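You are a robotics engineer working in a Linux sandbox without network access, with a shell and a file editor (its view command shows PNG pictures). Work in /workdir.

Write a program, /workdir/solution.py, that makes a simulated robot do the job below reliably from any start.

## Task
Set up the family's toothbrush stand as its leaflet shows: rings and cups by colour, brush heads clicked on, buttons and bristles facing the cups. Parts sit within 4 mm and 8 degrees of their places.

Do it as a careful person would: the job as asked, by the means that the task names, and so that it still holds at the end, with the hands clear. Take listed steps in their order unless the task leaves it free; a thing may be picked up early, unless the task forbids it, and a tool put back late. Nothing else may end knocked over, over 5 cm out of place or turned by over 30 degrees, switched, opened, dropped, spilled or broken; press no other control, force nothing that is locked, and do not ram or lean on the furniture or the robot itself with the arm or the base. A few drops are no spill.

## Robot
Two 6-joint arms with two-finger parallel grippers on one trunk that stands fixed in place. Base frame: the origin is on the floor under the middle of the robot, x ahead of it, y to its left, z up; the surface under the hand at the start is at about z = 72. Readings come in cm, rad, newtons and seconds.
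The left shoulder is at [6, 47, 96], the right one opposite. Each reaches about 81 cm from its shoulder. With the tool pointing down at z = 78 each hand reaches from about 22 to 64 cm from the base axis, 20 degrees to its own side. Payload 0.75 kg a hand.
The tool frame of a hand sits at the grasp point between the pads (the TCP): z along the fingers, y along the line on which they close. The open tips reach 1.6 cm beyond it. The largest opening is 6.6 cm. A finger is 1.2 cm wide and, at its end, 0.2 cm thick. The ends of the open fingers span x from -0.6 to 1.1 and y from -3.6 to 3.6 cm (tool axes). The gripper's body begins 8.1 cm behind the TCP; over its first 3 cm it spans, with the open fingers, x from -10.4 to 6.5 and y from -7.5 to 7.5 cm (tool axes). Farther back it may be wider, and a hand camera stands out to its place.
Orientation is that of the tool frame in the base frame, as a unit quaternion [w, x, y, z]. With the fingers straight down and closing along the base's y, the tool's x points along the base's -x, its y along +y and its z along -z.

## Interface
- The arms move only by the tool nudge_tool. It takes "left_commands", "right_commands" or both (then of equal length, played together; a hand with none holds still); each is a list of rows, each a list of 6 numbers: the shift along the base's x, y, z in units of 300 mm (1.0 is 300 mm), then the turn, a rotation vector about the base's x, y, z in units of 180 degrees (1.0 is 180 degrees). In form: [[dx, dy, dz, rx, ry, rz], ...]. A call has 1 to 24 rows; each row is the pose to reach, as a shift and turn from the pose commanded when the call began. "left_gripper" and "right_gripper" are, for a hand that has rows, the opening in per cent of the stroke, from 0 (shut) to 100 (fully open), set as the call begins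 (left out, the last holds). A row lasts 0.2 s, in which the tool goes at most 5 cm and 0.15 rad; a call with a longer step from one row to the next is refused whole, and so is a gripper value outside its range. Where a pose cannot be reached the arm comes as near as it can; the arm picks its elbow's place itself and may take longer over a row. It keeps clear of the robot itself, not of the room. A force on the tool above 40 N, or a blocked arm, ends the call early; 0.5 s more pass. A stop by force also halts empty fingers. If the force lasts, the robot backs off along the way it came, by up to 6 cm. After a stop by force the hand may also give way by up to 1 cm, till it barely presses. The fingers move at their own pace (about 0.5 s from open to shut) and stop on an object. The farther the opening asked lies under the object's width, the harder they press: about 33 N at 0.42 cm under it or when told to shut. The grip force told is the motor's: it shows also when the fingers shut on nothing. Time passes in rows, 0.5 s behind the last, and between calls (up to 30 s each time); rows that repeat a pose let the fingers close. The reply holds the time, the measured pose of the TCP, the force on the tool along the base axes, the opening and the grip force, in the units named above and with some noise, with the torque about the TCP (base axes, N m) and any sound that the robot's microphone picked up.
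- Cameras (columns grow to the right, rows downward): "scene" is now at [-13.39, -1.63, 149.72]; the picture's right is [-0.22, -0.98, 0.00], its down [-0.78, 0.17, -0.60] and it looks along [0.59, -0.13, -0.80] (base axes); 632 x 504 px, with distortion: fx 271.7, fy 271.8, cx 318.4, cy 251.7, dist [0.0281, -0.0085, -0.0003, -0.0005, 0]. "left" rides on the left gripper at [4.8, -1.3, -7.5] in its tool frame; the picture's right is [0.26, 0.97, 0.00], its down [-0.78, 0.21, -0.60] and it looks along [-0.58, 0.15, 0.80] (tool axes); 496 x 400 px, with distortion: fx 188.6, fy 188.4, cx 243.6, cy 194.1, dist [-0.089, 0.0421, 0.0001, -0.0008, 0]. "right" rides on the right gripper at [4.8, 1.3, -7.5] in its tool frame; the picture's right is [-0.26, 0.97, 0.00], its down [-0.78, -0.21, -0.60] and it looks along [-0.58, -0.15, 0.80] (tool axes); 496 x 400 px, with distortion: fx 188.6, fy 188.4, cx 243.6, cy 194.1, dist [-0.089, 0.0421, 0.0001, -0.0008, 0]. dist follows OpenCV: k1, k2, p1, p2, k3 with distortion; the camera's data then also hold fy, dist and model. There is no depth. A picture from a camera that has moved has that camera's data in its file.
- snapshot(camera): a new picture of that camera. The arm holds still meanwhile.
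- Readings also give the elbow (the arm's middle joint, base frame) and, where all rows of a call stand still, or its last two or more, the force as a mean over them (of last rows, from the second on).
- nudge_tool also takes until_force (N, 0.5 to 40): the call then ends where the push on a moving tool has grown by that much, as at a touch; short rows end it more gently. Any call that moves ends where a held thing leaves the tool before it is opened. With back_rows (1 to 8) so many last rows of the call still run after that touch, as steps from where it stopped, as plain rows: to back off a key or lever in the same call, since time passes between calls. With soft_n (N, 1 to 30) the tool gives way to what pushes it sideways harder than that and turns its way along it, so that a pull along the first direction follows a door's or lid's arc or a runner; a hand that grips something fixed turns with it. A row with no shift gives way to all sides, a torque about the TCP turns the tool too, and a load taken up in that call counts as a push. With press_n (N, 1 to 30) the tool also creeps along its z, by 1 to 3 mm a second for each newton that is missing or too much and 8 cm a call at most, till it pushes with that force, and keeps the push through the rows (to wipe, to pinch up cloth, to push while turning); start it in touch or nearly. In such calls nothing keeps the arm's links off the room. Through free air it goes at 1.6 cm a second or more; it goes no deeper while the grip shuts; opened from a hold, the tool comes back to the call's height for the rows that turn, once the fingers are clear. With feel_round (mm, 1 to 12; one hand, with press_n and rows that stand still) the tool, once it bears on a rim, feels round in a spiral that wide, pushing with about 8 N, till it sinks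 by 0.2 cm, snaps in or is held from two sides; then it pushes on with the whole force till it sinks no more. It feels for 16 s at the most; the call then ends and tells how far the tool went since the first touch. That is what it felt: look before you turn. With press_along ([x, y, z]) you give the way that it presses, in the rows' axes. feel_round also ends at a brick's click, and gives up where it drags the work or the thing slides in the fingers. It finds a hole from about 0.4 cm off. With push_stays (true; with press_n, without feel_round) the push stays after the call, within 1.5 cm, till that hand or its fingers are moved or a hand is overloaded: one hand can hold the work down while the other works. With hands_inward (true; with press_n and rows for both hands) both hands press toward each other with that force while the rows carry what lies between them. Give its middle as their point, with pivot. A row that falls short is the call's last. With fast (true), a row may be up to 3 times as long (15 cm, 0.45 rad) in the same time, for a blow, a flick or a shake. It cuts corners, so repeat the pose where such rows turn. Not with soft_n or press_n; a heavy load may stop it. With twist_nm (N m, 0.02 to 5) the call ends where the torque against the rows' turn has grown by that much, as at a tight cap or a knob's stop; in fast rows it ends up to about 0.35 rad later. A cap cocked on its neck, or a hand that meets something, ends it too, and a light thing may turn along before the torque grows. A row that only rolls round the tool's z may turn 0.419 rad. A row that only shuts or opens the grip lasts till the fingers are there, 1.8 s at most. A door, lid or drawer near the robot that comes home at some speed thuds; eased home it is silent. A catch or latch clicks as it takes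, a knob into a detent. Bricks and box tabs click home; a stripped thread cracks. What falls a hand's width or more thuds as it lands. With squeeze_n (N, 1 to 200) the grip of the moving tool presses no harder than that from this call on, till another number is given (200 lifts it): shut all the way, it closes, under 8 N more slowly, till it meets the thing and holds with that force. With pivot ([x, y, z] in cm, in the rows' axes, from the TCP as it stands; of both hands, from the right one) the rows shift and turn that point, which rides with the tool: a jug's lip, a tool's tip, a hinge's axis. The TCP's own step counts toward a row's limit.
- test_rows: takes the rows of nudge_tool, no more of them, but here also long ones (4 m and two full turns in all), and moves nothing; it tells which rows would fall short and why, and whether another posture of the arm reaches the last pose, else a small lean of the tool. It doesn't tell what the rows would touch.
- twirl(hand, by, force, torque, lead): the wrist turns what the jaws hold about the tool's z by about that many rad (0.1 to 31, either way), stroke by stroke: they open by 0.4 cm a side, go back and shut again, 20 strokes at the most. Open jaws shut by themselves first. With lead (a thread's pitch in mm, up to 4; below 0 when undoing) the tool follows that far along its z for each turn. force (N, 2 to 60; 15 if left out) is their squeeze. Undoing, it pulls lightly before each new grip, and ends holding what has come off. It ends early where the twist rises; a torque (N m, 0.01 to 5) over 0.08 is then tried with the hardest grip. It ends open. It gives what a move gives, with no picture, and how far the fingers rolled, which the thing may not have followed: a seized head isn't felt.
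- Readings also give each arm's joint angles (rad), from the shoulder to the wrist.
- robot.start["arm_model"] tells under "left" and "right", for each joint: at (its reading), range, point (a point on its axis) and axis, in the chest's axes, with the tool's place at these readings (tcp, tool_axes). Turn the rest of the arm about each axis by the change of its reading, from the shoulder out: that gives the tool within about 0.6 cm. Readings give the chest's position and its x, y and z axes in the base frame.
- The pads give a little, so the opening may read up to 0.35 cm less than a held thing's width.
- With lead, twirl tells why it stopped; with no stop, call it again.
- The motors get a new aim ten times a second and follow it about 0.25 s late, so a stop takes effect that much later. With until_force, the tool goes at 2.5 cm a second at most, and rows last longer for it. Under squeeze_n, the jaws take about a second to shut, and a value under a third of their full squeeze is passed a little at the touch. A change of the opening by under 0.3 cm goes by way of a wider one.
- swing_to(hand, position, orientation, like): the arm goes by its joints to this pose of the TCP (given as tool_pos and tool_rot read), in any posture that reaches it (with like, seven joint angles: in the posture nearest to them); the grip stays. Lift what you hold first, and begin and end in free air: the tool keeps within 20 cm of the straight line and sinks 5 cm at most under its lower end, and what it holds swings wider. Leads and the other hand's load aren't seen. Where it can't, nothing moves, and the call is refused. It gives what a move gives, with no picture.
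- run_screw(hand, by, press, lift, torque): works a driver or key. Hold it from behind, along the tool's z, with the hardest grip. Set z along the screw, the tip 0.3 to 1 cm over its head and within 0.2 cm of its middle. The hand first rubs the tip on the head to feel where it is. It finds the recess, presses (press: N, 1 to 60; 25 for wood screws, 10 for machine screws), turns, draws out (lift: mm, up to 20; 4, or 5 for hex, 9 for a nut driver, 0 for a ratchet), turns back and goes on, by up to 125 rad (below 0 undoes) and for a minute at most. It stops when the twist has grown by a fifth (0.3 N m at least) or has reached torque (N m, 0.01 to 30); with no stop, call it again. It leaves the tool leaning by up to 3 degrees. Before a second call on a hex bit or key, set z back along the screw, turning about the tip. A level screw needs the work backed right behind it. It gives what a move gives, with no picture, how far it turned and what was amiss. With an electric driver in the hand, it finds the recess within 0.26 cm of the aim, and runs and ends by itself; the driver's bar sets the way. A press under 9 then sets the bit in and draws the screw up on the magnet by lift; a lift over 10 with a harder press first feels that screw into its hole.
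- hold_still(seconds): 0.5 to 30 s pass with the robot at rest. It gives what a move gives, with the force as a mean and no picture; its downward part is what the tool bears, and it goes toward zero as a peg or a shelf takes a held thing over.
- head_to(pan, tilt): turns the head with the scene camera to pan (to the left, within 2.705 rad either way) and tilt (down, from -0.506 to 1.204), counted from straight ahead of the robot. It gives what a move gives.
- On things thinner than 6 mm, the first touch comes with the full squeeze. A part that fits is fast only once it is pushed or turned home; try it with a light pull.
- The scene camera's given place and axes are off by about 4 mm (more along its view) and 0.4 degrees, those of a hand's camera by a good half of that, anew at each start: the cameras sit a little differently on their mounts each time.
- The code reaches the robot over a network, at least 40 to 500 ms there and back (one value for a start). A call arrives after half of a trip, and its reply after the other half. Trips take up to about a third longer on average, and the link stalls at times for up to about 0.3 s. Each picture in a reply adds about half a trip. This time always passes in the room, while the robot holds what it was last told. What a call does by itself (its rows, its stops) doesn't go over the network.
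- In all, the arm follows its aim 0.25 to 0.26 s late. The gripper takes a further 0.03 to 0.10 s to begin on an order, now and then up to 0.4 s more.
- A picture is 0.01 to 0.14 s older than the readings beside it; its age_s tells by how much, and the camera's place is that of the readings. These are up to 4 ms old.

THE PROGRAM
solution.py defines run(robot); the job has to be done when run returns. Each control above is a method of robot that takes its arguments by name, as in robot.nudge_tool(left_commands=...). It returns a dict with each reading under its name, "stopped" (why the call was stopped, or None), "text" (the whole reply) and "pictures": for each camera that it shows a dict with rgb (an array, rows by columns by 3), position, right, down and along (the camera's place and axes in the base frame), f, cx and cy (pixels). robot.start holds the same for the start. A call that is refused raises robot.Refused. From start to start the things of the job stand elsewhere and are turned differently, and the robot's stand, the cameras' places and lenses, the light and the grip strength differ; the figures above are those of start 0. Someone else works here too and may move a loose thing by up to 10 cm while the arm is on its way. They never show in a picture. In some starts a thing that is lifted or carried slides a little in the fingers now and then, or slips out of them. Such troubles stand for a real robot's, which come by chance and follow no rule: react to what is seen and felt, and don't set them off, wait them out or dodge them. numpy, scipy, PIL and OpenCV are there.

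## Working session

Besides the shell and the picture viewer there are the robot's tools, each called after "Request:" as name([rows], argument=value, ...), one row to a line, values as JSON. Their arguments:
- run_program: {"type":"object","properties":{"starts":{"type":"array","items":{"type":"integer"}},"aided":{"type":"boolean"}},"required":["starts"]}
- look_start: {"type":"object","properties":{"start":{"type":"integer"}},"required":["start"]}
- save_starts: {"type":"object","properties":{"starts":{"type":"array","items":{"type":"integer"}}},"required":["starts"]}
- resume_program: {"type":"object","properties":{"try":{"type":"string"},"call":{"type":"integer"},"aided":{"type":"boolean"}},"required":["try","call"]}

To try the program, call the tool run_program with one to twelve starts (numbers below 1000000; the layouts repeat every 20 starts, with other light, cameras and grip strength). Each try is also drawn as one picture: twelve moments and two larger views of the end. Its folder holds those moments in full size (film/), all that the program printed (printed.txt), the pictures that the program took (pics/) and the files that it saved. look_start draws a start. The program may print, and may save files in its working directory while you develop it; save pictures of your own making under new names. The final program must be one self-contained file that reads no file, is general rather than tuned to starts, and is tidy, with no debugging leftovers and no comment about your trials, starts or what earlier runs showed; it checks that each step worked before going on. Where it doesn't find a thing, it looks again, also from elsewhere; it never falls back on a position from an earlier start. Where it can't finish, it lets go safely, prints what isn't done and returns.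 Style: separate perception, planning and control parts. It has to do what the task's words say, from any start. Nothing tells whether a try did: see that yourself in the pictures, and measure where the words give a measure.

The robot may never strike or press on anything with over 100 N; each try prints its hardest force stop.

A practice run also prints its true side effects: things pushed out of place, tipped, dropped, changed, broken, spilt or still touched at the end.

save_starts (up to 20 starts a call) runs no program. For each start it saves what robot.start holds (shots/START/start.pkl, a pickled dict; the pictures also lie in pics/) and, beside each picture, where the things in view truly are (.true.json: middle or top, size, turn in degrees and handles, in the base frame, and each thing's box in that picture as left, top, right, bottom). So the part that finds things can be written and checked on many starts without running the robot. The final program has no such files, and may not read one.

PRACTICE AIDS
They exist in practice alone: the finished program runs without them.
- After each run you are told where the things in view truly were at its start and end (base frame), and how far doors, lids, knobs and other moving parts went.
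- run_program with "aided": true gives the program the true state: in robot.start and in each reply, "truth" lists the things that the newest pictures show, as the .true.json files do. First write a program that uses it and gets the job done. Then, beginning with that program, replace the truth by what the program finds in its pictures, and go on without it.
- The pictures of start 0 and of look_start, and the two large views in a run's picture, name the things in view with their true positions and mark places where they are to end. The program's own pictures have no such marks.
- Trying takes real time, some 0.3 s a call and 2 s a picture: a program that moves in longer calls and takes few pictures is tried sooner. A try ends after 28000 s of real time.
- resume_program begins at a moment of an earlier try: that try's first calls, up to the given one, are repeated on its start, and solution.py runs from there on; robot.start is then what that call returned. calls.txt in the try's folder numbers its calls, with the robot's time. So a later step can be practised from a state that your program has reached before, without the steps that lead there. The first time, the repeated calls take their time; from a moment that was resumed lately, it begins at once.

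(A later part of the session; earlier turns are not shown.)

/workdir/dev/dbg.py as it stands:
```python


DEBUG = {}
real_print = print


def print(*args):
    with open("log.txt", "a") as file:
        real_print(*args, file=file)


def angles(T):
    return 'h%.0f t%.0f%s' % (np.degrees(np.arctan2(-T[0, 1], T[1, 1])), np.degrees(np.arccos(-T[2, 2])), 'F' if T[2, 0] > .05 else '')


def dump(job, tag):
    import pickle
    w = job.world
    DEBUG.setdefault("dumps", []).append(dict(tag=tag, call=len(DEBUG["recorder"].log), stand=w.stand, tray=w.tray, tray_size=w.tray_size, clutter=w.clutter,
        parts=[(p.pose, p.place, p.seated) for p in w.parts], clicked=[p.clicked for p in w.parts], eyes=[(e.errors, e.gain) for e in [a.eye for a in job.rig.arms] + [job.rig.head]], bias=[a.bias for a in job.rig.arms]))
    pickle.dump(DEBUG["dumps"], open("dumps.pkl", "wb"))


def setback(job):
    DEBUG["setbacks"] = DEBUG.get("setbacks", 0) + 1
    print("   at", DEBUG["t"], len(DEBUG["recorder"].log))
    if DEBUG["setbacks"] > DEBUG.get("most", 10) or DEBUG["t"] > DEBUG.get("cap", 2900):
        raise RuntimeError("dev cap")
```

```bash
cd /workdir; cat src/h_task.py
```

```text
# ======================================================================================
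# The job: moving about, looking, handling the parts, and the order of it all
# ======================================================================================

# Hand poses for the left arm (x, y, z, heading, tilt, roll), and the shifts by which one survey differs from the next.
SURVEY = [(58, 15, 98, -90, 40, 180), (63, 24, 100, -55, 45, 180), (47, 19, 98, -60, 45, 180), (41, 24, 100, -40, -15, 45),
          (49, 39, 98, -100, 30, 0), (48, 41, 98, 70, 10, 180), (43, 13, 97, -10, 40, 180), (38, 39, 98, -95, -10, 0),
          (26, 25, 98, 15, 20, 90)]
SURVEY_SHIFTS = [(0, 0, 0), (0, 0, 2), (-3, 3, 3), (2, 5, 2)]
PARKED = (30, 42, 100, -35, 10, 0)
STEPS = [(shape, place) for shape in (HANDLE, RING, HEAD, TUBE, CUP) for place in ((0,) if shape is TUBE else (1, 2, 0, 3))]


class Mover:
    """Takes the arms about, round all that is in the way."""

    def __init__(self, rig, world):
        self.rig, self.world = rig, world

    def visit(self, arm, goals, space=None):
        """Takes an arm to the first of some joint angles to which there is a way; tells whether there was one."""
        space = space or Space(self.world, arm, self.rig.other(arm))
        for goal in goals:
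            route = space.route(goal, arm.opening, arm.part and (arm.part.shape, arm.in_hand))
            if route is not None:
                for waypoints, pace in route:
                    self.rig.travel({arm: waypoints}, pace)
                return True
        return False

    def go(self, arm, goal):
        if not np.isfinite(goal).all() or not self.visit(arm, [goal]):
            raise Trouble(f"no way was found for the {arm.side} arm")

    def go_to(self, arm, tool):
        self.go(arm, arm.chain.solve(tool))

    def go_over(self, arm, tool):
        self.go(arm, Space(self.world, arm).over(arm.chain.solve(tool)))

    def parked(self, arm):
        return np.abs(arm.joints - arm.stance(*PARKED)).max() < 0.08

    def park(self, *arms):
        for arm in arms:
            if not self.parked(arm):
                self.go(arm, arm.stance(*PARKED))


class Scout:
    """Takes the pictures that keep what is known of the table true."""

    def __init__(self, rig, world, mover):
        self.rig, self.world, self.mover, self.arms = rig, world, mover, rig.arms
        self.shifts = itertools.chain(SURVEY_SHIFTS[:1], itertools.cycle(SURVEY_SHIFTS[1:]))

    def look(self, arm=None):
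        view = self.rig.look(arm)
        view.screens = [screen for other in self.arms if other is not arm for screen in other.screens(near=bool(arm))]
        return view

    def looks(self, arms):
        """Views from some arms; how they lie to the first one is only roughly known."""
        views = [self.look(arm) for arm in arms]
        for view in views[1:]:
            view.doubt = 0.25
        return views

    def open_up(self, arm):
        if arm.opening < STROKE - 0.3:
            self.rig.grip(arm, STROKE)

    def survey(self):
        """Views of the whole table, from other places than the last time; the head's comes last."""
        views, shift = [self.look(arm) for arm in self.arms], np.r_[next(self.shifts), 0, 0, 0]
        for stance in SURVEY:
            self.rig.travel({arm: [arm.stance(*stance + shift)] for arm in self.arms})
            views += [self.look(arm) for arm in self.arms]
        self.rig.travel({arm: [arm.stance(*PARKED)] for arm in self.arms})
        return views + [self.look(arm) for arm in self.arms] + [self.look()]

    def get_bearings(self):
        """Calibrates the cameras and finds the stand and the parts."""
        views = self.survey()
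        calibration = Calibration([arm.eye for arm in self.arms] + [self.rig.head])
        for view in views:
            calibration.add(view)
        calibration.solve()
        for view in views:
            view.screens = []
        balance_colours(views)
        find_stand(self.world, views)
        self.take_stock(views)
        self.world.pins = np.array([p.pose[:3, 3] for p in self.world.known() if p.shape is HEAD]).reshape(-1, 3)

    def search(self):
        """Looks over the whole table again."""
        self.mover.park(*self.arms)
        for arm in self.arms:
            self.open_up(arm)
        self.take_stock(self.survey())

    def take_stock(self, views):
        find_parts(self.world, views)
        self.miss(views[-1:])
        self.rig.thud = False
        for part in self.world.known():
            part.views = best_views(views, part.pose, RING, [self.world], 4) if part.shape is RING and not part.seated else []
        dump(self, "survey")  #DBG

    def miss(self, views):
        """The loose parts that don't show where they were.  Unless one is then found elsewhere, it is just faint."""
        parts = gone(self.world, [part for part in self.world.known() if not part.seated and not part.faint], views)
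        for part in parts:
            part.faint = True
        return parts

    def glance(self, arm):
        """Makes sure that no loose part has left its spot; gives the arm's view."""
        view = self.look(arm)
        for part in self.miss([view, self.look()]):
            raise Doubt(f"the {part} isn't seen where it was")
        return view

    def pinpoint(self, arm, part):
        """Fits a part before the hand.  How a ring leans is not told by one view against all the others."""
        view = self.glance(arm)
        fit = locate(self.world, part, part.pose, [view], 0.15 if part.seated else 0.25, front=False)
        if part.shape is RING and misfit(RING, fit.pose, part.pose).lean > 0.25 and fit.support > 0.25:
            part.views.append(view)
            return locate(self.world, part, part.pose, part.views)
        return fit

    def watch(self, arm, goal):
        """Brings the other arm's camera to the place of the part that this arm holds; gives the arms that see it."""
        other = self.rig.other(arm)
        space, options = plan_watch(self.world, arm, other, goal)
        if not self.mover.visit(other, [q for _, q in options], space):
            return [arm]
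        self.open_up(other)
        return [arm, other]

    def inspect(self, parts, front):
        """Close views of parts whose fronts have this bearing."""
        views = []
        for side in (-1, 1):
            options = [(cost + 1.5 * self.mover.parked(arm), arm, q) for arm in self.arms
                       for cost, q in plan_front_view(self.world, arm, parts, front, side)]
            for _, arm, q in sorted(options, key=lambda option: option[0]):
                self.mover.park(self.rig.other(arm))
                if self.mover.visit(arm, [q]):
                    self.open_up(arm)
                    views.append(self.look(arm))
                    break
        return views

    def study(self, part):
        """Finds finely how a standing part is turned, going round it if its front isn't where it seemed to be."""
        front = yaw_of(part.pose)
        for _ in range(3 if lean_of(part.pose) < 0.2 else 0):
            views = self.inspect([part], front)
            fit = locate(self.world, part, part.pose, views)
            print("   study %.2f mark %.2f views %d" % (fit.support, fit.mark, len(views)), (fit.pose - part.pose)[:3, 3].round(2), "yaw %.1f -> %.1f" % tuple(np.degrees([yaw_of(part.pose), yaw_of(fit.pose)])), DEBUG["t"], len(DEBUG["recorder"].log))  #DBG
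            if fit.support < 0.33 and gone(self.world, [part], views):
                raise Doubt(f"the {part} isn't seen where it was")
            shown = fit.support > 0.33 and fit.mark > 0.4
            part.pose = fit.pose if shown else part.pose
            part.studied = shown and abs(wrap(yaw_of(fit.pose) - front)) < rad(30)
            if part.studied:
                return
            front = yaw_of(fit.pose) if shown else front + rad(120)

    def check(self, part, views=()):
        """Finds out whether a part sits in its place, and how it and those stacked with it are turned."""
        world = self.world
        stack = world.stack(part)
        fronts = [] if part.shape is CUP and len(views) > 1 else self.inspect(stack, yaw_of(world.goal(part)))
        for each in stack if fronts or views else ():
            fit, goal = locate_seated(world, each, fronts + list(views)), world.goal(each)
            print("   seat", each, "%.2f mark %.2f n %d fronts %d" % (fit.support, fit.mark, fit.count, len(fronts)), "aside %.2f above %.2f lean %.1f turn %.1f" % tuple(misfit(each.shape, fit.pose, goal) * np.array([1, 1, 57.3, 57.3])), DEBUG["t"], len(DEBUG["recorder"].log))  #DBG
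            trusted = each.seated or each.clicked
            if each.shape.mark and fronts and fit.mark < 0.3 and not trusted:
                fit.pose = fit.pose @ upright((0, 0, 0), rad(120) - misfit(each.shape, fit.pose, goal).turned)
            seen = fit.merit > 0.38 or trusted and (fit.merit > 0.3 or fit.count < 30)
            slack = 1 if not trusted else 2 if each.shape is CUP else 3
            each.seated = seen and sits(each.shape, fit.pose, goal, slack)
            upheld = each.seated and (each.clicked or each.shape is not HEAD)
            each.pose = upright(goal[:3, 3], yaw_of(fit.pose)) if upheld else fit.pose
            if not each.seated:
                world.unseat(each)
                if not seen:
                    raise Doubt(f"the {each} isn't seen in its place")
                return


class Worker:
    """Picks parts up, and puts them down or in their places."""

    # When a part doesn't go into its place: by how many leeways it is aimed farther along the hand's line of sight.
    HUNT = (0, 0, 1, -1, 2, -2)

    def __init__(self, rig, world, mover, scout):
        self.rig, self.world, self.mover, self.scout = rig, world, mover, scout

    def approach(self, arm, part, access):
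        """Brings the open hand before a part, and makes sure of where that is."""
        ready = shifted(part.pose @ access.grasp, access.away)
        self.mover.park(self.rig.other(arm))
        self.mover.go_over(arm, ready)
        self.rig.grip(arm, access.opening)
        self.scout.glance(arm)
        self.mover.go_to(arm, ready)
        fit = self.scout.pinpoint(arm, part)
        miss = misfit(part.shape, fit.pose, part.pose)
        print("   seen %.2f n %d" % (fit.support, fit.count), (fit.pose - part.pose)[:3, 3].round(2), "lean %.1f" % np.degrees(miss.lean), DEBUG["t"], len(DEBUG["recorder"].log))  #DBG
        if fit.support < 0.25 or miss.lean > 0.25 and part.shape is not RING:
            raise Doubt(f"the {part} isn't where it was")
        part.pose = fit.pose
        if miss.aside > 0.5 or miss.lean > 0.25:
            raise Trouble(f"the {part} has moved")

    def take(self, arm, part, access):
        """Closes the fingers on a part where it rests."""
        rig = self.rig
        self.approach(arm, part, access)
        tool = shifted(part.pose @ access.grasp, -UP * 0.15 * (part.shape is RING))
        rig.straight(arm, shifted(tool, access.away * 0.25))
        for near_enough in (0, 0.2, 0.35):
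            if np.linalg.norm(difference(tool, arm.tool)[:3]) > near_enough:
                rig.straight(arm, tool, 0.5, free=False)
        in_hand = inverse(arm.tool) @ part.pose
        in_hand[1, 3] = inverse(access.grasp)[1, 3]
        print("   at grasp", (difference(tool, arm.tool)[:3] * 10).round(1))  #DBG
        if np.linalg.norm(difference(tool, arm.tool)[:3]) < 0.4:
            rig.grip(arm, 0, GRIPS[part.shape].squeeze)
        print("   gripped", arm.opening, round(width_at(part.shape, access.grasp), 2), (difference(tool, arm.tool)[:3] * 10).round(1), len(DEBUG["recorder"].log))  #DBG
        if not -0.6 < arm.opening - width_at(part.shape, access.grasp) < 0.35:
            part.misses.append(tool)
            self.release(arm, access)
            raise Doubt(f"the {part} wasn't gripped")
        arm.part, arm.in_hand, arm.gripped, part.views = part, in_hand, in_hand, []

    def release(self, arm, access):
        arm.part = None
        self.rig.grip(arm, access.opening)
        self.rig.straight(arm, shifted(arm.tool, access.away))

    def check_hold(self, arm, views=None):
        """Makes sure that the part is still in the hand, and finds how it lies there; tells whether it was seen."""
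        part = arm.part
        if arm.opening < 0.25:
            raise Doubt(f"the {part} slipped out of the fingers")
        views = views or [self.scout.look(arm)]
        fit, slid = locate_held(self.world, part, arm.tool, arm.gripped, views)
        change = difference(inverse(arm.tool) @ fit.pose, arm.in_hand)  #DBG
        print("   held %.2f n %d spread %.2f" % (fit.support, fit.count, fit.spread), change[:3].round(2), np.degrees(change[3:]).round(1), arm.opening, "slid" * slid, " ".join("%.2f" % f.support for f in DEBUG["slides"]))  #DBG
        if fit.support < 0.33:
            return False
        part.pose = fit.pose
        if slid:
            arm.gripped = inverse(arm.tool) @ fit.pose
        if part.shape is HEAD and (roll := roll_of_held(fit.pose, views[0])) is not None:
            print("   roll %.1f" % np.degrees(roll))  #DBG
            turn = upright((0, 0, 0), 0.45 * roll)
            part.pose, part.studied, arm.gripped = fit.pose @ turn, True, arm.gripped @ turn
        arm.in_hand = inverse(arm.tool) @ part.pose
        return True

    def set_down(self, plan):
        """Puts the held part on the tray."""
        arm, part = plan.arm, plan.part
        self.mover.go_to(arm, shifted(tool_for(arm, plan.goal, plan.goal @ plan.place.grasp), UP * 2.5))
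        tippy = part.shape not in (RING, CUP) and lean_of(plan.goal) < 0.1
        self.check_hold(arm, self.scout.looks(self.scout.watch(arm, plan.goal) if tippy else [arm]))
        tool = tool_for(arm, plan.goal, arm.tool)
        self.rig.straight(arm, shifted(tool, UP * 0.5), 0.5)
        self.rig.straight(arm, shifted(tool, -UP * 0.25), 0.3, free=False)
        pose = tool @ arm.in_hand
        self.release(arm, plan.place)
        fit = locate(self.world, part, pose, [self.scout.look(arm)], front=False)
        print("   staged %.2f" % fit.support, (fit.pose - pose)[:3, 3].round(2), DEBUG["t"], len(DEBUG["recorder"].log))  #DBG
        part.pose = fit.pose
        if fit.support < 0.38:
            raise Doubt(f"the {part} isn't seen where it was put")

    def align(self, arm, watchers, hover):
        """Holds the part straight over its place, as the cameras see both; gives that place."""
        part = arm.part
        for _ in range(4):
            goal, views, borne = locate_goal(self.world, part, self.scout.looks(watchers))
            seen = self.check_hold(arm, views)
            miss = misfit(part.shape, part.pose, shifted(goal, hover))
            print("   hover aside %.2f above %.2f lean %.1f turn %.1f" % tuple(miss * np.array([1, 1, 57.3, 57.3])), DEBUG["t"], len(DEBUG["recorder"].log))  #DBG
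            if seen and borne and (np.abs(miss) < [0.3, 0.4, 0.05, 0.035]).all():
                break
            self.rig.straight(arm, shifted(tool_for(arm, goal, arm.tool), hover), 0.5)
        if not borne:
            self.world.unseat(self.world.bearer(part))
            raise Doubt(f"the handle for the {part} isn't seen in its place")
        if not seen:
            raise Trouble(f"the {part} isn't seen in the hand")
        if miss.aside > 0.7 or miss.above > 0.8:
            raise Trouble(f"the {part} can't be brought over its place")
        return goal

    def insert(self, arm, goal):
        """Lowers the held part into or onto its place; tells whether it got there."""
        part, rig = arm.part, self.rig
        depth = GRIPS[part.shape].depth

        def left():
            return part.pose[2, 3] - goal[2, 3]

        if part.shape is RING:
            depth, tool = NECK_TOP - SHOULDER, tool_for(arm, goal, arm.tool)
            rig.straight(arm, shifted(tool, UP * (depth + 0.4)), 0.4)
            rig.straight(arm, shifted(tool, UP * (depth - 0.7)), 0.3, free=False)
        else:
            rig.glide(arm, arm.in_hand[:3, 3], goal[:3, 3] + UP * (depth + 0.05))
        if left() > depth - 0.33 and misfit(part.shape, part.pose, goal).aside < 0.3:
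            rig.shift(arm, [-UP * 0.2, -UP * 0.4])
            print("   again", ((part.pose - goal)[:3, 3] * 10).round(1), arm.force)  #DBG
        if left() > depth - 0.33:
            return False
        if left() > -0.3 and not part.clicked:
            rig.straight(arm, shifted(arm.tool, -UP * (left() + 0.3)), 0.3, free=False)
        print("   down", ((part.pose - goal)[:3, 3] * 10).round(1), arm.force, DEBUG["t"], len(DEBUG["recorder"].log))  #DBG
        return left() < 0.45

    def click(self, arm, goal):
        """Presses the held head ever harder till it clicks; tells whether it gave as it does on the handle's shaft."""
        part, astray = arm.part, False
        for force in self.rig.presses(arm, arm.in_hand[:3, 3], () if part.clicked else (4, 8, 12, 15, 18, 22)):
            sunk = goal[2, 3] - part.pose[2, 3]
            astray = force <= 8 and sunk > 1.0 or force == 8 and sunk < 0.1
            if part.clicked or astray:
                break
        self.rig.ease_off(arm)
        return part.clicked or not astray

    def place(self, plan):
        """Puts the held part in its place."""
        arm, part, rig = plan.arm, plan.part, self.rig
        hover = UP * GRIPS[part.shape].depth + (0.7 * UP if part.shape is RING else -1.2 * arm.slant(plan.goal[:3, 3]))
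        tool = shifted(tool_for(arm, plan.goal, plan.goal @ plan.place.grasp), hover)
        self.mover.go_to(arm, shifted(tool, UP * 1.2))
        self.check_hold(arm)
        rig.straight(arm, shifted(tool_for(arm, plan.goal, tool), hover), 0.5)
        watchers = self.scout.watch(arm, plan.goal)
        ahead, drift = unit((plan.goal - arm.tool @ arm.eye.seat)[:3, 3] * LEVEL), np.zeros(3)
        for leeways in self.HUNT:
            goal = self.align(arm, watchers, hover)
            aim = shifted(goal, ahead * leeways * GRIPS[part.shape].leeway)
            if self.insert(arm, shifted(aim, -drift)) and (not part.studied or self.click(arm, goal)):
                self.release(arm, plan.place)
                return self.scout.check(part, [self.scout.look(watcher) for watcher in watchers])
            drift = np.clip(drift + 0.4 * (part.pose - aim)[:3, 3] * LEVEL, -0.15, 0.15)
            rig.straight(arm, shifted(arm.tool, UP * (goal[2, 3] + hover[2] - part.pose[2, 3])), 0.5, free=False)
            rig.straight(arm, shifted(tool_for(arm, goal, arm.tool), hover), 0.5)
        raise Trouble(f"the {part} doesn't go into its place")

    def put(self, plan):
        (self.place if plan.final else self.set_down)(plan)

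    def transfer(self, plan):
        arm, part = plan.arm, plan.part
        self.take(arm, part, plan.pick)
        level, width = part.pose[2, 3], arm.opening
        self.rig.straight(arm, shifted(arm.tool, UP * LIFT), 0.6)
        self.check_hold(arm)
        if part.shape is HANDLE and arm.opening < width - 0.5:
            self.rig.straight(arm, shifted(arm.tool, UP * (level - part.pose[2, 3])), 0.4, free=False)
            self.release(arm, plan.pick)
            raise Doubt(f"the {part} slid down to its neck")
        self.put(plan)

    def carry_on(self, arm, goal, final):
        """Plans anew for a part that is still in the hand."""
        self.mover.park(self.rig.other(arm))
        self.check_hold(arm)
        plan = Planner(self.world, [arm], arm.part).onward(goal, final and self.world.has_place(arm.part.shape, arm.part.place))
        if not plan:
            raise Trouble(f"there is no room to put the {arm.part} down")
        self.put(plan)

    def let_go(self, arm):
        """Lowers a part that can't be put anywhere else to what is under it."""
        cloud = arm.part.cloud
        try:
            self.rig.straight(arm, shifted(arm.tool, -UP * (cloud[:, 2] - self.world.ground(cloud)).min()), 0.4, free=False)
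        finally:
            self.release(arm, Access(0, None, UP * LIFT, min(arm.opening + 1.5, STROKE)))
        raise Doubt("a part had to be let go")

    def adjust(self, part):
        """Turns a seated part in its place, and clicks a head on."""
        turn = turn_wanted(self.world, part)
        plan = plan_turn(self.world, self.rig.arms, part, turn)
        if not plan:
            raise Trouble(f"the {part} can't be gripped in its place")
        print("adjust", plan.part, part.place, plan.arm.side, "%.1f by %.1f" % (plan.cost, np.degrees(turn)), angles(plan.part.pose @ plan.pick.grasp), DEBUG["t"], len(DEBUG["recorder"].log))  #DBG
        arm = plan.arm
        self.take(arm, plan.part, plan.pick)
        try:
            if turn:
                self.rig.turn(arm, part.pose[:3, 3], turn)
            if part.shape is HEAD and not part.clicked:
                self.click(arm, self.world.goal(part))
        finally:
            self.release(arm, plan.place)
        self.scout.check(part)


class Job:
    """Works through the leaflet's steps, and takes up again what goes wrong."""

    MOVES = 10

    def __init__(self, robot):
        self.rig, self.world = Rig(robot), World()
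        self.mover = Mover(self.rig, self.world)
        self.scout = Scout(self.rig, self.world, self.mover)
        self.worker = Worker(self.rig, self.world, self.mover, self.scout)
        self.mishaps, self.unsure, self.moves = (Trouble, robot.Refused, np.linalg.LinAlgError), False, Counter()

    def attempt(self, action, *arguments):
        """Tells whether an action went well.  If not, notes what has to be looked for again."""
        try:
            action(*arguments)
            return True
        except self.mishaps as mishap:
            print(f"Setback: {mishap}.")
            setback(self)  #DBG
            self.unsure |= isinstance(mishap, Doubt)
        for arm in self.rig.arms:
            if arm.part:
                self.rig.grip(arm, 0, GRIPS[arm.part.shape].squeeze)
                if arm.opening < 0.25:
                    arm.part.pose, arm.part, self.unsure = None, None, True
        return False

    def done(self, shape, place):
        """Whether nothing is left to do about a step.  Once a head is clicked on, turning the brush falls to its step."""
        part = self.world.seated(shape, place)
        if not part or shape is HEAD and not part.clicked:
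            return False
        return shape is HANDLE and self.world.stack(part)[-1].clicked or not turn_wanted(self.world, part)

    def advance(self, shape, place):
        """Makes one move toward having a step done."""
        world = self.world
        if self.unsure or self.rig.thud or not (world.seated(shape, place) or candidates(world, shape, place)):
            self.scout.search()
            self.unsure = False
        if world.seated(shape, place):
            return self.worker.adjust(world.seated(shape, place))
        parts = candidates(world, shape, place)
        if not parts:
            self.moves[shape, place] += 2
            raise Trouble(f"a {shape.kind} isn't found")
        goal = world.goal(parts[0], place)
        if parts[0].place == place and sits(shape, parts[0].pose, goal, 1.5):
            self.scout.check(parts[0])
        if not parts[0].seated:
            plan = plan_step(world, self.rig.arms, parts, goal)
            if plan and plan.final and shape is HEAD:
                self.scout.study(plan.part)
                plan = plan_step(world, self.rig.arms, [plan.part], goal)
            self.carry(plan, parts, place, goal)

    def carry(self, plan, parts, place, goal):
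        """Carries out a transfer, and sees to it that the hand is empty afterwards."""
        if not plan:
            self.moves[parts[0].shape, place] += 2
            raise Doubt(f"no grasp is found for the {parts[0]}")
        print(plan.part, place, plan.arm.side, "final" if plan.final else "staged", "%.1f" % plan.cost, angles(plan.part.pose @ plan.pick.grasp), angles(plan.goal @ plan.place.grasp), DEBUG["t"], len(DEBUG["recorder"].log))  #DBG
        if plan.part in parts:
            self.world.assign(plan.part, place)
        self.attempt(self.worker.transfer, plan)
        for final in (plan.final, False, False):
            if plan.arm.part:
                self.attempt(self.worker.carry_on, plan.arm, goal, final)
        if plan.arm.part:
            self.worker.let_go(plan.arm)

    def work(self, steps):
        """Keeps at the first of the steps that is open and hasn't used up its moves."""
        while todo := [s for s in steps if self.world.has_place(*s) and not self.done(*s) and self.moves[s] < self.MOVES]:
            self.moves[todo[0]] += 1
            self.attempt(self.advance, *todo[0])
            dump(self, "step")  #DBG

    def recheck(self, parts):
        for part in parts:
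            if part.seated:
                self.attempt(self.scout.check, part)

    def look_back(self):
        """Looks closely at any part that, from afar, seems to have left its place."""
        self.mover.park(*self.rig.arms)
        self.recheck(gone(self.world, self.world.known(), [self.scout.look()]))

    def do(self):
        """Gives the steps that aren't done."""
        if not any(self.attempt(self.scout.get_bearings) for _ in SURVEY_SHIFTS):
            return STEPS
        self.unsure = len(self.world.known()) < len(self.world.parts)
        self.work([step for step in STEPS if step[0] is not CUP])
        self.recheck([part for part in self.world.parts if part.shape is HEAD])
        self.work(STEPS)
        self.attempt(self.look_back)
        self.work(STEPS)
        for arm in self.rig.arms:
            self.attempt(self.mover.park, arm)
        dump(self, "end")  #DBG
        return [step for step in STEPS
                if not self.done(*step) or np.abs(turns_due(self.world, self.world.seated(*step))).max() > rad(8)]


def run(robot):
    undone = Job(robot).do()
    for shape, place in undone:
        print(f"Not done: the {shape.kind}" + ("." if shape is TUBE else f" of the {COLOURS[place]} place."))
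    if not undone:
        print("The stand is set up.")
```

```bash
cd /workdir; cat src/f_plan.py
```

```text
# ======================================================================================
# Planning
# ======================================================================================

# heights: where on its axis a part is held, best first.  bites: how far along the fingers that point lies.
# spare: how much wider than the part the fingers open.  depth: how far it goes into or onto its place.
# leeway: how far to the side of its place it still finds its way in.
Grip = namedtuple("Grip", "heights bites spare squeeze depth leeway symmetry")
GRIPS = {HANDLE: Grip((6.0, 4.5, 10.2), (0.3, 0.9), 2.4, 200, 1.7, 0.12, 360),
         RING: Grip((0.9, 0.5), (1.1,), 1.8, 200, 2.65, 0.22, 10),
         HEAD: Grip((1.9, 2.6), (0.5, 1.15, 1.35), 2.4, 200, 0.8, 0.22, 360),
         TUBE: Grip((4.5, 3.4), (0.3, 0.9), 2.6, 18, 1.7, 0.12, 180),
         CUP: Grip((6.3, 4.5), (0.3,), 1.2, 18, 0.6, 0.15, 10)}
LIFT, OPEN = 3.4, 1.2
# The robot's platform, with the berth that the arms give it: the height of its top, and balls along its front edge.
PLATFORM_TOP = 83.0
PLATFORM_EDGE = np.array([(16.5, y, z, 3.3) for y in range(-36, 37, 2) for z in (80, 77)])
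Misfit = namedtuple("Misfit", "aside above lean turned")
Access = namedtuple("Access", "cost grasp away opening")
Transfer = namedtuple("Transfer", "cost arm part goal pick place final")


def misfit(shape, pose, goal):
    """How far a part is from a goal: aside, above, leaning, and turned as far as its symmetry lets that show."""
    offset, period = pose[:3, 3] - goal[:3, 3], rad(GRIPS[shape].symmetry)
    turned = (yaw_of(inverse(goal) @ pose) + period / 2) % period - period / 2 if period > 1 else 0.0
    return Misfit(np.linalg.norm(offset[:2]), offset[2], np.arccos(np.clip(pose[:3, 2] @ goal[:3, 2], -1, 1)), turned)


def sits(shape, pose, goal, slack=1.0):
    """Whether a part is in its place and wants a small turn at the most."""
    limits = np.array([0.35, 0.6 if shape is HEAD else 0.35, rad(12 if shape in (RING, HEAD) else 5), rad(45)])
    return (np.abs(misfit(shape, pose, goal)) < slack * limits).all()


def turns_due(world, part):
    """The turns that a seated part, and what is fixed to it, lack."""
    return np.array([-misfit(each.shape, each.pose, world.goal(each)).turned for each in world.fixed(part)])


def turn_wanted(world, part):
    """By how much a seated part, together with what is fixed to it, should be turned; 0 if it stands as well as need be."""
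    turns = turns_due(world, part)
    return 0.0 if np.abs(turns).max() < rad(5.5 if part.clicked else 4) or abs(turns.mean()) < rad(1.5) else turns.mean()


def tool_for(arm, goal, near):
    """The tool pose that has the held part at the goal, turned as near to the tool pose near as symmetry allows."""
    now = near @ arm.in_hand
    yaw = yaw_of(inverse(goal) @ now) - misfit(arm.part.shape, now, goal).turned
    return goal @ upright((0, 0, 0), yaw) @ inverse(arm.in_hand)


def width_at(shape, grasp):
    """How wide a part is between the fingers of a grasp."""
    depth, width, _ = shape.section_at(apply(grasp, (0.3, 0, 0.6))[2])
    return 2 * np.hypot(depth * grasp[0, 1], width * grasp[1, 1])


@cache
def grasps_of(shape, anyhow=False):
    """Tool poses in a part's frame, what each costs, and its kind: grasps that the part's symmetry makes alike.

    A head may roll as it is gripped, and is best held where the hand's camera faces its bristles.
    anyhow: the wider choice that will do for shifting a lying part.
    """
    grip, poses, costs, kinds = GRIPS[shape], [], [], {}
    heights = shape.height * np.array([0.35, 0.45, 0.25, 0.55, 0.12]) if anyhow else grip.heights
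    tilts = range(30, 160, 12) if anyhow else (0, 15, 25, 35, 42, 50, 58, 66, 75, 90, 105, 120)
    options = itertools.product(enumerate(heights), enumerate(grip.bites), tilts, (0, 180), range(0, 360, 10))
    for (high, height), (deep, bite), tilt, roll, heading in options:
        poses.append(make_pose(UP * height, hand_turn(rad(heading), rad(tilt), rad(roll))) @ make_pose((-0.3, 0, -bite)))
        askew = min((abs(heading - 180) + roll) / 35, 1) ** 2 * (shape is HEAD)
        costs.append(high + 1.5 * deep + roll / 90 + (2 * high if anyhow else ((tilt - 38) / 22) ** 2 + 4 * askew))
        kinds.setdefault((height, bite, tilt, roll, heading % grip.symmetry), []).append(len(poses) - 1)
    return np.array(poses), np.array(costs), np.array(list(kinds.values()))


def grasps_like(shape, grasp):
    """One grasp and those that the part's symmetry makes alike, in the same form."""
    poses = np.array([upright((0, 0, 0), rad(yaw)) @ grasp for yaw in range(0, 360, GRIPS[shape].symmetry)])
    return poses, np.zeros(len(poses)), np.arange(len(poses))[None]


def arm_balls(chain, q):
    _, points, _ = chain.frames(q)
    centres = np.vstack([np.linspace(chain.shoulder, points[2], 6), np.linspace(points[2], points[4], 8)[1:]])
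    return np.c_[centres, np.full(len(centres), 4.0)]


class Space:
    """What one arm has to keep clear of, as balls."""

    def __init__(self, world, arm, other=None, without=()):
        self.world, self.arm, self.chain = world, arm, arm.chain
        points = np.vstack([part.cloud for part in world.known(arm.part, *without)] + [world.clutter])
        self.balls, self.edge = np.vstack([np.c_[points, np.full(len(points), 0.45)], PLATFORM_EDGE]), world.tray_edge()
        if other:
            self.avoid(np.vstack([Hand(other.tool, other.opening).balls(), arm_balls(other.chain, other.joints)]))

    def avoid(self, balls):
        self.balls = np.vstack([self.balls, balls + [0, 0, 0, 1.5]])

    def apart_from(self, pose, shape):
        """The same space without the top of the handle that a ring or a head at this pose sits on."""
        space = copy.copy(self)
        if shape in (RING, HEAD):
            space.balls = self.balls[np.linalg.norm((self.balls[:, :3] - pose[:3, 3]) / [1.6, 1.6, 3.2], axis=1) > 1]
        return space

    def headroom(self, hand):
        """The room under the hand; the fingertips may come much nearer to the ground than the rest."""
        below = np.where(hand.corners[:, 0] < PLATFORM_EDGE[0, 0], PLATFORM_TOP, self.world.ground(hand.corners, 0.3))
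        above = hand.corners[:, 2] - below
        room = np.where(apply(hand.back, hand.corners)[:, 2] > 0, 6 * above - 0.3, above - 0.3).min()
        near = self.edge[np.linalg.norm(self.edge[:, :3] - hand.tool[:3, 3], axis=1) < 5]
        return min(room, 2.5 * (hand.distance(near[:, :3]) - near[:, 3]).min() - 0.2) if len(near) else room

    def gap(self, q, opening, load=None, target=None):
        """The room round the arm, up to 2 cm.  load: a shape and its pose in the hand.  target: points between the fingers."""
        hand = Hand(self.chain.forward(q), opening)
        gaps = [2.0, self.headroom(hand)]
        local = apply(hand.back, self.balls[:, :3])
        near = (np.abs(local - [-3, 0, -7.2]) - [9.5, 7.5, 8.8]).max(axis=1) < self.balls[:, 3] + 2
        if near.any():
            gaps.append((hand.distance(self.balls[near, :3]) - self.balls[near, 3]).min())
        if target is not None:
            gaps.append((hand.distance(target).min() - 0.15) * 4)
        if load and min(gaps) > 0:
            shape, pose = load[0], hand.tool @ load[1]
            near = np.linalg.norm(self.balls[:, :3] - apply(pose, shape.middle), axis=1) < shape.extent + self.balls[:, 3] + 2
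            if near.any():
                gaps.append((shape.distance(apply(inverse(pose), self.balls[near, :3])) - self.balls[near, 3]).min())
            cloud = apply(pose, shape.cloud)
            gaps.append((cloud[:, 2] - self.world.ground(cloud, 1.0)).min() - 0.3)
        links = arm_balls(self.chain, q)[6:]
        high = self.balls[self.balls[:, 2] + self.balls[:, 3] > links[:, 2].min() - 6]
        if len(high) and min(gaps) > 0:
            gaps.append((cdist(links[:, :3], high[:, :3]) - links[:, 3:] - high[:, 3]).min())
        return min(gaps)

    def line_gap(self, tool, shift, opening, target=None):
        """The least room on a straight way from a tool pose."""
        least = 2.0
        for share in np.linspace(1, 0, int(np.linalg.norm(shift) / 1.2) + 2)[:-1]:
            q = self.chain.solve(shifted(tool, shift * share))
            least = min(least, self.gap(q, opening, target=target) if self.chain.strain(q) < np.inf else -1)
            if least < 0:
                break
        return least

    def access(self, shape, pose, grasp):
        """How the hand gets to a grasp on a part at pose, or away from it; None if it can't."""
        tool, target, width = pose @ grasp, apply(pose, shape.cloud), width_at(shape, grasp)
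        if Hand(tool, width).distance(target).min() < -0.22:
            return None
        q, best = self.chain.solve(tool), None
        opening = min(STROKE, width + GRIPS[shape].spare)
        if self.gap(q, width + 1.0) > self.gap(q, opening) + 0.15 < 0.9:
            opening = min(opening, width + 1.0)
        room = self.gap(q, opening, target=target)
        if room > 0:
            room = min(room, self.line_gap(tool, UP * LIFT, width))
        back = -tool[:3, 2]
        for extra, way in ((0, back), (0.2, UP), (0.3, unit(back * LEVEL + UP * 0.3))) if room > 0 else ():
            away = way * (3.5 + 1.1 * shape.radius)
            least = min(room, self.line_gap(tool, away, opening, target))
            if least > 0 and self.gap(self.chain.solve(shifted(tool, away)), opening, target=target) > 0.5:
                cost = extra + 3 * max(1 - least, 0) ** 2
                best = best if best and best.cost <= cost else Access(cost, grasp, away, opening)
                if least == room:
                    break
        return best

    def raised(self, q, level):
        """The joint angles with the tool lifted to a level, and drawn in as far as that needs."""
        tool = self.chain.forward(q)
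        inward = unit((self.chain.shoulder - tool[:3, 3]) * LEVEL)
        tries = self.chain.solve(np.array([shifted(tool, UP * max(level - tool[2, 3], 0) + inward * d) for d in range(0, 16, 2)]))
        good = tries[self.chain.strain(tries) < np.inf]
        return good[0] if len(good) else q

    def over(self, q):
        """The joint angles with the tool in the open above all that may stand loose on the table."""
        lifted = (self.raised(q, self.world.stand[2, 3] + level) for level in (15, 19, 23))
        return next((high for high in lifted if self.gap(high, STROKE) > OPEN), q)

    def way_out(self, q, opening, load):
        """Joint angles from q along the roomiest straight line into the open; None if there is none."""
        tool, gap = self.chain.forward(q), self.gap(q, opening, load)
        if gap >= OPEN:
            return [q]
        best, merit = None, min(gap, 0.1) - 0.4
        ways = unit(np.array([way for way in itertools.product((0, -1, 1), repeat=3) if any(way)]))
        for way in np.vstack([UP, ways @ tool[:3, :3].T, ways]):
            path, least = [q], np.inf
            for reach in np.arange(0.7, 14, 0.7):
                path.append(self.chain.solve(shifted(tool, way * reach)))
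                if not np.abs(path[-1] - path[-2]).max() < 0.2 or self.chain.leeway(path[-1]) < min(0.05, self.chain.leeway(q)):
                    break
                gap = self.gap(path[-1], opening, load)
                least = min(least, gap - 0.04 * reach)
                if least <= merit:
                    break
                if gap >= OPEN:
                    best, merit = path, least
                    break
        return best

    def route(self, goal, opening, load=None):
        """The way to the goal as stretches of joint waypoints, each with its pace; None if none is found."""
        chain = self.chain
        outward, inward = (self.way_out(q, opening, load) for q in (self.arm.joints, goal))
        if not outward or not inward or self.gap(goal, opening, load) < -0.3:
            return None
        start, end = outward[-1], inward[-1]
        levels = min(chain.forward(q)[2, 3] for q in (start, end)) + np.array([3, 6, 9, 12, 15, 19, 24])

        @cache
        def clear(a, b, room):
            count = int((np.abs(np.subtract(a, b)) * [60, 60, 45, 20, 22, 12]).sum() / 1.5) + 2
            return all(self.gap(q, opening, load) > room for q in np.random.default_rng(0).permutation(np.linspace(a, b, count)))

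        def ways():
            yield OPEN - 0.2, []
            for room, level in itertools.product((OPEN - 0.2, 0.6), levels):
                yield room, [self.raised(start, level), self.raised(end, level)]
            chance = np.random.default_rng(1)
            for _ in range(300):
                first, last = (self.raised(q + chance.normal(size=6) * chance.choice([0, 0.1]), chance.choice(levels)) for q in (start, end))
                middle = self.raised((first + last) / 2 + chance.normal(size=6) * 0.2, chance.choice(levels))
                if max(chain.strain(q) for q in (first, middle, last)) < np.inf:
                    yield 0.6, [first, middle, last]

        for room, way in ways():
            legs = list(itertools.pairwise(tuple(q) for q in [start] + way + [end]))
            if all(clear(a, b, room) for a, b in legs):
                legs = [([np.array(b)], 1.8 if load else 2.4) for a, b in legs if np.abs(np.subtract(a, b)).max() > 1e-3]
                return [leg for leg in [(outward[1:], 1.0)] + legs + [(inward[-2::-1], 1.0)] if leg[0]]
        return None


class Site:
    """The grasps that one arm has on a part at one pose, worked out as they are asked for."""

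    def __init__(self, space, shape, pose, grasps, misses=()):
        self.space, self.shape, self.pose, self.known = space.apart_from(pose, shape), shape, pose, {}
        self.grasps, costs, self.kinds = grasps
        tools, chain = pose @ self.grasps, space.chain
        strain = np.maximum(*(chain.strain(chain.solve(shifted(tools, UP * z))) for z in (0, LIFT + 1.5)))
        slant = np.abs(tools[:, 2, 1])
        self.costs = np.where((slant < 0.4) & (tools[:, 2, 2] < -0.05), strain + costs / 2 + 30 * slant ** 2, np.inf)
        for miss in misses:
            if np.linalg.norm(miss[:3, 3] - apply(pose, shape.middle)) < shape.extent + 1.5:
                self.costs += 5 * np.exp(-((tools - miss)[:, :3, :3] ** 2).sum(axis=(1, 2)) / 0.6)
        self.bounds = self.costs[self.kinds].min(axis=1)

    def best(self, kind):
            best = None
            for i in sorted(self.kinds[kind], key=lambda i: self.costs[i]):
                if self.costs[i] >= (best.cost - 0.1 if best else np.inf):
                    break
                access = self.space.access(self.shape, self.pose, self.grasps[i])
                if access and (not best or access.cost + self.costs[i] < best.cost):
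                    best = access._replace(cost=access.cost + self.costs[i])
            self.known[kind] = best
        return self.known[kind]


class Planner:
    """Plans how to take one part nearer to its place."""

    def __init__(self, world, arms, part, without=()):
        self.world, self.part, self.shape = world, part, part.shape
        self.spaces = [Space(world, arm, without=[part, *without]) for arm in arms]
        self.here = self.sites(part.pose)

    def sites(self, pose, anyhow=False):
        return [Site(space, self.shape, pose, grasps_of(self.shape, anyhow), self.part.misses) for space in self.spaces]

    def link(self, starts, ends, final=False):
        """The cheapest transfer by one arm between two poses, or None."""
        best = None
        options = [(bound, i, kind) for i in range(len(starts))
                   for kind, bound in enumerate(starts[i].bounds + ends[i].bounds) if bound < np.inf]
        for bound, i, kind in sorted(options):
            if best and bound > best.cost - 0.2:
                break
            pick = starts[i].best(kind)
            place = pick and ends[i].best(kind)
            if place and (not best or pick.cost + place.cost < best.cost):
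                best = Transfer(pick.cost + place.cost, starts[i].space.arm, self.part, ends[i].pose, pick, place, final)
        return best

    def spots(self, toward, pose, count):
        """Free places on the tray for the part in a pose about the origin, roomy ones on the way to a point first."""
        world, half, room = self.world, self.world.tray_size, self.shape.radius
        grid = apply(world.tray, [(x, y, 0) for x in np.arange(-half[0], half[0]) for y in np.arange(-half[1], half[1])])
        spines = grid[:, None] + apply(pose, np.linspace(0 * UP, self.shape.height * UP, 6)) * LEVEL
        things = KDTree(np.vstack([self.spaces[0].balls[:, :3], world.pins])[:, :2])
        free = things.query(spines[..., :2])[0].min(axis=1) - room
        cost = 0.1 * np.linalg.norm(grid - toward, axis=1) + 0.04 * np.linalg.norm(grid - self.part.middle, axis=1) - np.minimum(free, 4.5)
        cost[(free < 1.0) | ((world.inside_tray(spines) < room + 0.8) | world.on_stand(spines, room + 1.5)).any(axis=1)] = np.inf
        for _ in range(count):
            if cost.min() < np.inf:
                spot = grid[cost.argmin()]
                cost[np.linalg.norm(grid - spot, axis=1) < 4] = np.inf
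                yield spot

    def standing(self, goal):
        """Poses in which the part may be stood on the tray, turned as nearly as at its goal as can be."""
        spots = list(self.spots(goal[:3, 3], make_pose(), 10))
        for yaw in sorted(range(-180, 180, 40), key=abs) if GRIPS[self.shape].symmetry > 10 else [0]:
            for spot in spots[:10 if abs(yaw) < 30 else 4]:
                yield upright(spot, yaw_of(goal) + rad(yaw))

    def lying(self, goal):
        """Poses in which the part may be laid on the tray, as it lies now but turned about the vertical."""
        axis = inverse(self.world.tray)[:3, :3] @ self.part.pose[:3, 2]
        for bearing in (90, -90, 60, -60, 120, -120, 30, -30, 0, 150, -150):
            pose = resting(self.shape, rotation(UP * (rad(bearing) - np.arctan2(axis[1], axis[0]))) @ self.part.pose[:3, :3])
            yield from (shifted(pose, spot) for spot in self.spots(goal[:3, 3], pose, 4))

    def direct(self, goal):
        return self.link(self.here, self.sites(goal), final=True)

    def staged(self, goal):
        """A transfer to a pose on the tray from which the goal is easier to reach."""
        there, best, fallback, found = self.sites(goal), None, None, 0
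        for pose in self.standing(goal):
            sites = self.sites(pose)
            first = self.link(self.here, sites)
            second = first and self.link(sites, there)
            fallback = fallback or first
            if second:
                found += 1
                best = min(best or first._replace(cost=np.inf), first._replace(cost=first.cost + second.cost), key=lambda t: t.cost)
                if found == 3:
                    break
        return best or fallback and fallback._replace(cost=fallback.cost + 30)

    def relaid(self, goal):
        """A transfer that lays a lying part so that it can be stood up next."""
        here, ups = self.sites(self.part.pose, True), [self.sites(up) for up in itertools.islice(self.standing(goal), 0, None, 4)]
        for pose in self.lying(goal):
            first, sites = self.link(here, self.sites(pose, True)), self.sites(pose)
            if first and any(self.link(sites, up) for up in ups):
                return first._replace(cost=first.cost + 40)
        return None

    def roundabout(self, goal):
        return self.staged(goal) or (self.relaid(goal) if lean_of(self.part.pose) > 1 else None)

    def aside(self, goal, point):
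        """A transfer to a pose on the tray that is well away from a point."""
        poses = (pose for pose in self.standing(shifted(goal, 2 * (self.world.tray[:3, 3] - point)))
                 if np.linalg.norm(pose[:2, 3] - point[:2]) > 12)
        return next(filter(None, (self.link(self.here, self.sites(pose)) for pose in poses)), None)

    def onward(self, goal, final):
        """Where the first arm can put the part as it now holds it: at the goal, or else anywhere on the tray."""
        space = self.spaces[0]
        grasps = grasps_like(self.shape, inverse(space.arm.in_hand))
        for pose in itertools.chain([goal] * final, self.standing(goal), self.lying(goal) if self.shape is not RING else ()):
            place = Site(space, self.shape, pose, grasps).best(0)
            if place:
                return Transfer(place.cost, space.arm, self.part, pose, None, place, pose is goal)
        return None


def candidates(world, shape, place):
    """The parts that may go to a place, the fittest first: of like parts, those further left go further left."""
    loose = sorted((p for p in world.known() if p.shape is shape and not p.seated and (p.colour == "pale" or p.place == place)),
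                   key=lambda p: -p.middle[1])
    rank = sum(not world.seated(shape, i) for i in range(place))
    return sorted(loose, key=lambda p: -1 if p.place == place else abs(loose.index(p) - rank))


def plan_step(world, arms, parts, goal):
    """The next move toward having one of the parts at the goal, one that has fallen or else the fittest; None if there is none."""
    for planner in (Planner(world, arms, part) for part in parts if len(parts) > 1 and lean_of(part.pose) > 0.5):
        if plan := planner.direct(goal) or planner.roundabout(goal):
            return plan
    planners, plans = [], []
    for rank, part in enumerate(parts):
        planners.append(Planner(world, arms, part))
        plan = planners[-1].direct(goal)
        plans += [plan._replace(cost=plan.cost + 2 * rank)] if plan else []
        if any(plan.cost < 2 * rank + 4 for plan in plans):
            break
    if all(plan.cost > 9 and plan.part.shape is not HEAD for plan in plans):
        plans += filter(None, [planners[0].roundabout(goal)])
    return min(plans, key=lambda plan: plan.cost) if plans else plan_clearing(world, arms, parts[0], goal)


def plan_turn(world, arms, part, turn):
    """How to turn a seated part in its place, by itself or else by what is fixed to it; None if neither can be gripped."""
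    plans = (Planner(world, arms, each).direct(each.pose @ upright((0, 0, 0), turn)) for each in world.fixed(part))
    return next(filter(None, plans), None)


def plan_clearing(world, arms, part, goal):
    """A move that takes aside a loose part that keeps the hands from this one or from its goal."""
    ends = np.array([part.middle, goal[:3, 3]])
    for other in sorted(world.known(part), key=lambda p: cdist([p.middle], ends).min()):
        if not other.seated and cdist([other.middle], ends).min() < 14:
            planner = Planner(world, arms, part, [other])
            plan = (planner.direct(goal) or planner.roundabout(goal)) and Planner(world, arms, other).aside(goal, part.middle)
            if plan:
                return plan
    return None


def plan_views(space, focus, bearings, points, screens, distances):
    """Joint angles from which an arm's camera sees the points, best first.  bearings: pairs of azimuth and cost."""
    seat, options = space.arm.eye.seat, []
    for (azimuth, cost), distance, elevation in itertools.product(bearings, distances, (15, 27, 40)):
        eye = focus + distance * (rotation(UP * azimuth) @ [np.cos(rad(elevation)), 0, np.sin(rad(elevation))])
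        axes = hand_turn(azimuth + np.pi, rad(76 - elevation))
        options.append((cost + distance / 6 + ((elevation - 25) / 20) ** 2, make_pose(eye - axes @ seat[:3, 3], axes), eye))
    joints = space.chain.solve(np.array([tool for _, tool, _ in options]))
    costs = space.chain.strain(joints) / 3 + [cost for cost, _, _ in options]
    good = []
    for i in np.argsort(costs)[:np.isfinite(costs).sum()]:
        if len(good) < 15 and space.gap(joints[i], STROKE) > OPEN:
            hidden = np.any([screen.hides(points, options[i][2]) for screen in screens], axis=0)
            good.append((costs[i] + 6 * hidden.mean(), i))
    return [(cost, joints[i]) for cost, i in sorted(good)[:3]]


def plan_watch(world, arm, other, goal):
    """The other arm's space, and where its camera sees from the side how the part that this arm holds meets its place."""
    part, space = arm.part, Space(world, other, arm)
    space.avoid(np.c_[part.cloud, np.zeros(len(part.cloud))][::8])
    space.avoid(Hand(tool_for(arm, goal, arm.tool), STROKE).balls())
    focus = goal[:3, 3] + UP * GRIPS[part.shape].depth
    toward = apply(arm.tool, arm.eye.seat[:3, 3]) - focus
    bearings = [(np.arctan2(toward[1], toward[0]) + turn, 4 * (1 - abs(np.sin(turn)))) for turn in rad(np.arange(-150, 151, 15))]
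    points = np.vstack([circle(focus + UP * z, part.shape.radius, 8)[0] for z in (0.1, 1.2)])
    screens = [Hand(arm.tool, arm.opening)] + world.known(part, world.bearer(part))
    return space, plan_views(space, focus, bearings, points, screens, (14, 17, 21, 26, 33))


def plan_front_view(world, arm, parts, front, side):
    """Where an arm's camera sees parts whose fronts have this bearing: from a little to one side, a tube from half-way."""
    points = np.array([apply(part.pose, (part.shape.mark or part.shape).middle) for part in parts])
    aside = 40 if parts[0].shape is TUBE else 12
    bearings = [(front + side * rad(aside + off), (off / 10) ** 2) for off in (0, -8, 8, 16, -16, 24, -24)]
    distances = np.array([14, 17, 21, 26]) + 0.2 * np.ptp(points[:, 2])
    return plan_views(Space(world, arm), points.mean(axis=0), bearings, points, world.known(*parts), distances)
```

```bash
cd /workdir; cat dev/t111.py; cat dev/t102.py; cat dev/t98.py; ls runs/021_start14; tail -30 runs/021_start14/log.txt
```

```text
exec(open('/workdir/dev/t98.py').read().split("if __name__")[0])
run='runs/021_start'+sys.argv[1];a,b=map(int,sys.argv[2:4])
L,arms,head,w=world_at(run,b)
V=[view_at(L,arms,head,i) for i in range(a,b) if L[i][0]=='snapshot']
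print([ (t['centre'],t.get('tilt')) for t in L[b-1][2]['truth'] if 'handle' in t['name']])
part=next(p for p in w.parts if p.pose is None or lean_of(p.pose)>1);part.pose=None
t0=time.time();P=list(fallen_handles(w,V,6));print(time.time()-t0)
for k in range(0,len(P),6):
    F=[locate(w,part,pose,V) for pose in P[k:k+6]];f=max(F,key=lambda f:f.merit);print(['%.2f'%f.support for f in F],'%.2f mark %.2f n %d'%(f.support,f.mark,f.count),apply(f.pose,HANDLE.middle),np.degrees(lean_of(f.pose)))
print(time.time()-t0)
exec(open('/workdir/dev/t30.py').read().split("if __name__")[0])
shape=SHAPES[sys.argv[1]]
for seed in range(int(sys.argv[2]),int(sys.argv[3])):
    r=np.random.default_rng(seed);n=[0,1,2,5,6,7,10,12][seed%8];w=true_world(n);w.pins=np.array([p.pose[:3,3] for p in w.known() if p.shape is HEAD])
    steps=[s for s in STEPS if s[0] is shape];step=steps[r.integers(len(steps))]
    for s in STEPS[:STEPS.index(step)]:
        p=candidates(w,*s)[0];w.assign(p,s[1]);p.clicked=p.shape is HEAD;p.pose=w.goal(p);p.seated=True
    p=candidates(w,*step)[0];w.assign(p,step[1])
    while True:
        roll=r.choice([0,180,100,-100]) if shape is HEAD else r.choice([0,180]) if shape is TUBE else r.uniform(0,360)
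        spot=apply(w.tray,np.r_[r.uniform(-1,1,2)*w.tray_size,0])
        p.pose=shifted(resting(shape,rotation(UP*r.uniform(0,6.3))@rotation([0,-np.pi/2,0])@rotation(UP*rad(roll))),spot)
        o=np.vstack([q.cloud for q in w.known(p)]+[w.clutter])
        if w.inside_tray(p.cloud).min()>.3 and not w.on_stand(p.cloud,.2).any() and p.distance(o).min()>.2:break
    out=[];t0=time.time();info='%d %s%d at %s axis %.0f roll %.0f:'%(seed,shape.kind,step[1],p.middle[:2].round(0),np.degrees(np.arctan2(p.pose[1,2],p.pose[0,2])),roll)
    for leg in range(5):
        tr=plan_step(w,arms,[p],w.goal(p))
        if not tr:out.append('NONE');break
        out.append('%s%s%s %.0f %s>%s'%('' if tr.part is p else '['+str(tr.part)+']',tr.arm.side[0],'' if tr.final else '*',tr.cost,ang(tr.part.pose@tr.pick.grasp),ang(tr.goal@tr.place.grasp)));tr.part.pose=tr.goal
        if tr.final:break
    print(info,' | '.join(out),'%.0fs'%(time.time()-t0),flush=True)
exec(open('/workdir/dev/lib.py').read())
exec([l for l in open('/workdir/dev/dbg.py').read().split('\n\n\n') if l.startswith('def angles')][0])
def world_at(run,call):
    D=pickle.load(open(run+'/dumps.pkl','rb'));k=max(i for i,d in enumerate(D) if d['call']<=call);L,arms,head,w=replay(run,k);at(L,arms,call-1)
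    for p,c in zip(w.parts,D[k]['clicked']):p.clicked=c
    if '019' in run:w.tray_size=w.tray_size+.25
    return L,arms,head,w
if __name__=='__main__':
  for run,call,place in (('0',351,2),('11',383,3),('11',439,3),('14',341,0),('14',248,1),('19',407,3)):
    L,arms,head,w=world_at('runs/019_start'+run,call);P=candidates(w,RING,place);t=time.time()
    for k in range(2):
        plan=plan_step(w,list(arms.values()),P,w.goal(P[0],place));tool=plan.part.pose@plan.pick.grasp;E=w.tray_edge()
        print(run,'inside %.2f lean %.0f'%(w.inside_tray(P[0].middle),np.degrees(lean_of(P[0].pose))),plan.part,plan.arm.side,plan.final,'%.1f'%plan.cost,angles(tool),'open %.1f edge gap %.2f'%(plan.pick.opening,(Hand(shifted(tool,-UP*.15),plan.pick.opening).distance(E[:,:3])-E[:,3]).min()),'%.0fs'%(time.time()-t))
        plan.part.misses.append(tool)
calls.txt
dumps.pkl
film
film.png
log.pkl.0
log.txt
pics
printed.txt
solution.py
  again head False 0.64 mark 0.20 n 436
  again orange tube False 0.56 mark 0.00 n 961
  again blue cup False 0.63 mark 0.00 n 1212
  again pink cup False 0.60 mark 0.00 n 1273
  again green cup False 0.54 mark 0.00 n 1140
  again yellow cup False 0.64 mark 0.00 n 1291
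   presence riY:4 tuO:5
Setback: no grasp is found for the orange tube.
   at 191.5 117
  again handle False 0.62 mark 0.94 n 1361
  again handle False 0.54 mark 0.80 n 1304
  again handle False 0.64 mark 0.91 n 1353
  again handle False 0.57 mark 0.91 n 1355
  again blue ring False 0.57 mark 0.00 n 589
  again pink ring False 0.62 mark 0.00 n 575
  again green ring False 0.63 mark 0.00 n 570
  again yellow ring False 0.71 mark 0.00 n 587
  again head False 0.46 mark 0.25 n 404
  again head False 0.54 mark 0.14 n 443
  again head False 0.63 mark 0.18 n 440
  again head False 0.62 mark 0.20 n 421
  again orange tube False 0.55 mark 0.00 n 972
  again blue cup False 0.62 mark 0.00 n 1189
  again pink cup False 0.58 mark 0.00 n 1232
  again green cup False 0.56 mark 0.00 n 1207
  again yellow cup False 0.62 mark 0.00 n 1267
   presence riY:4 tuO:5
Setback: no grasp is found for the orange tube.
   at 323.9 155
Not done: the tube.
```

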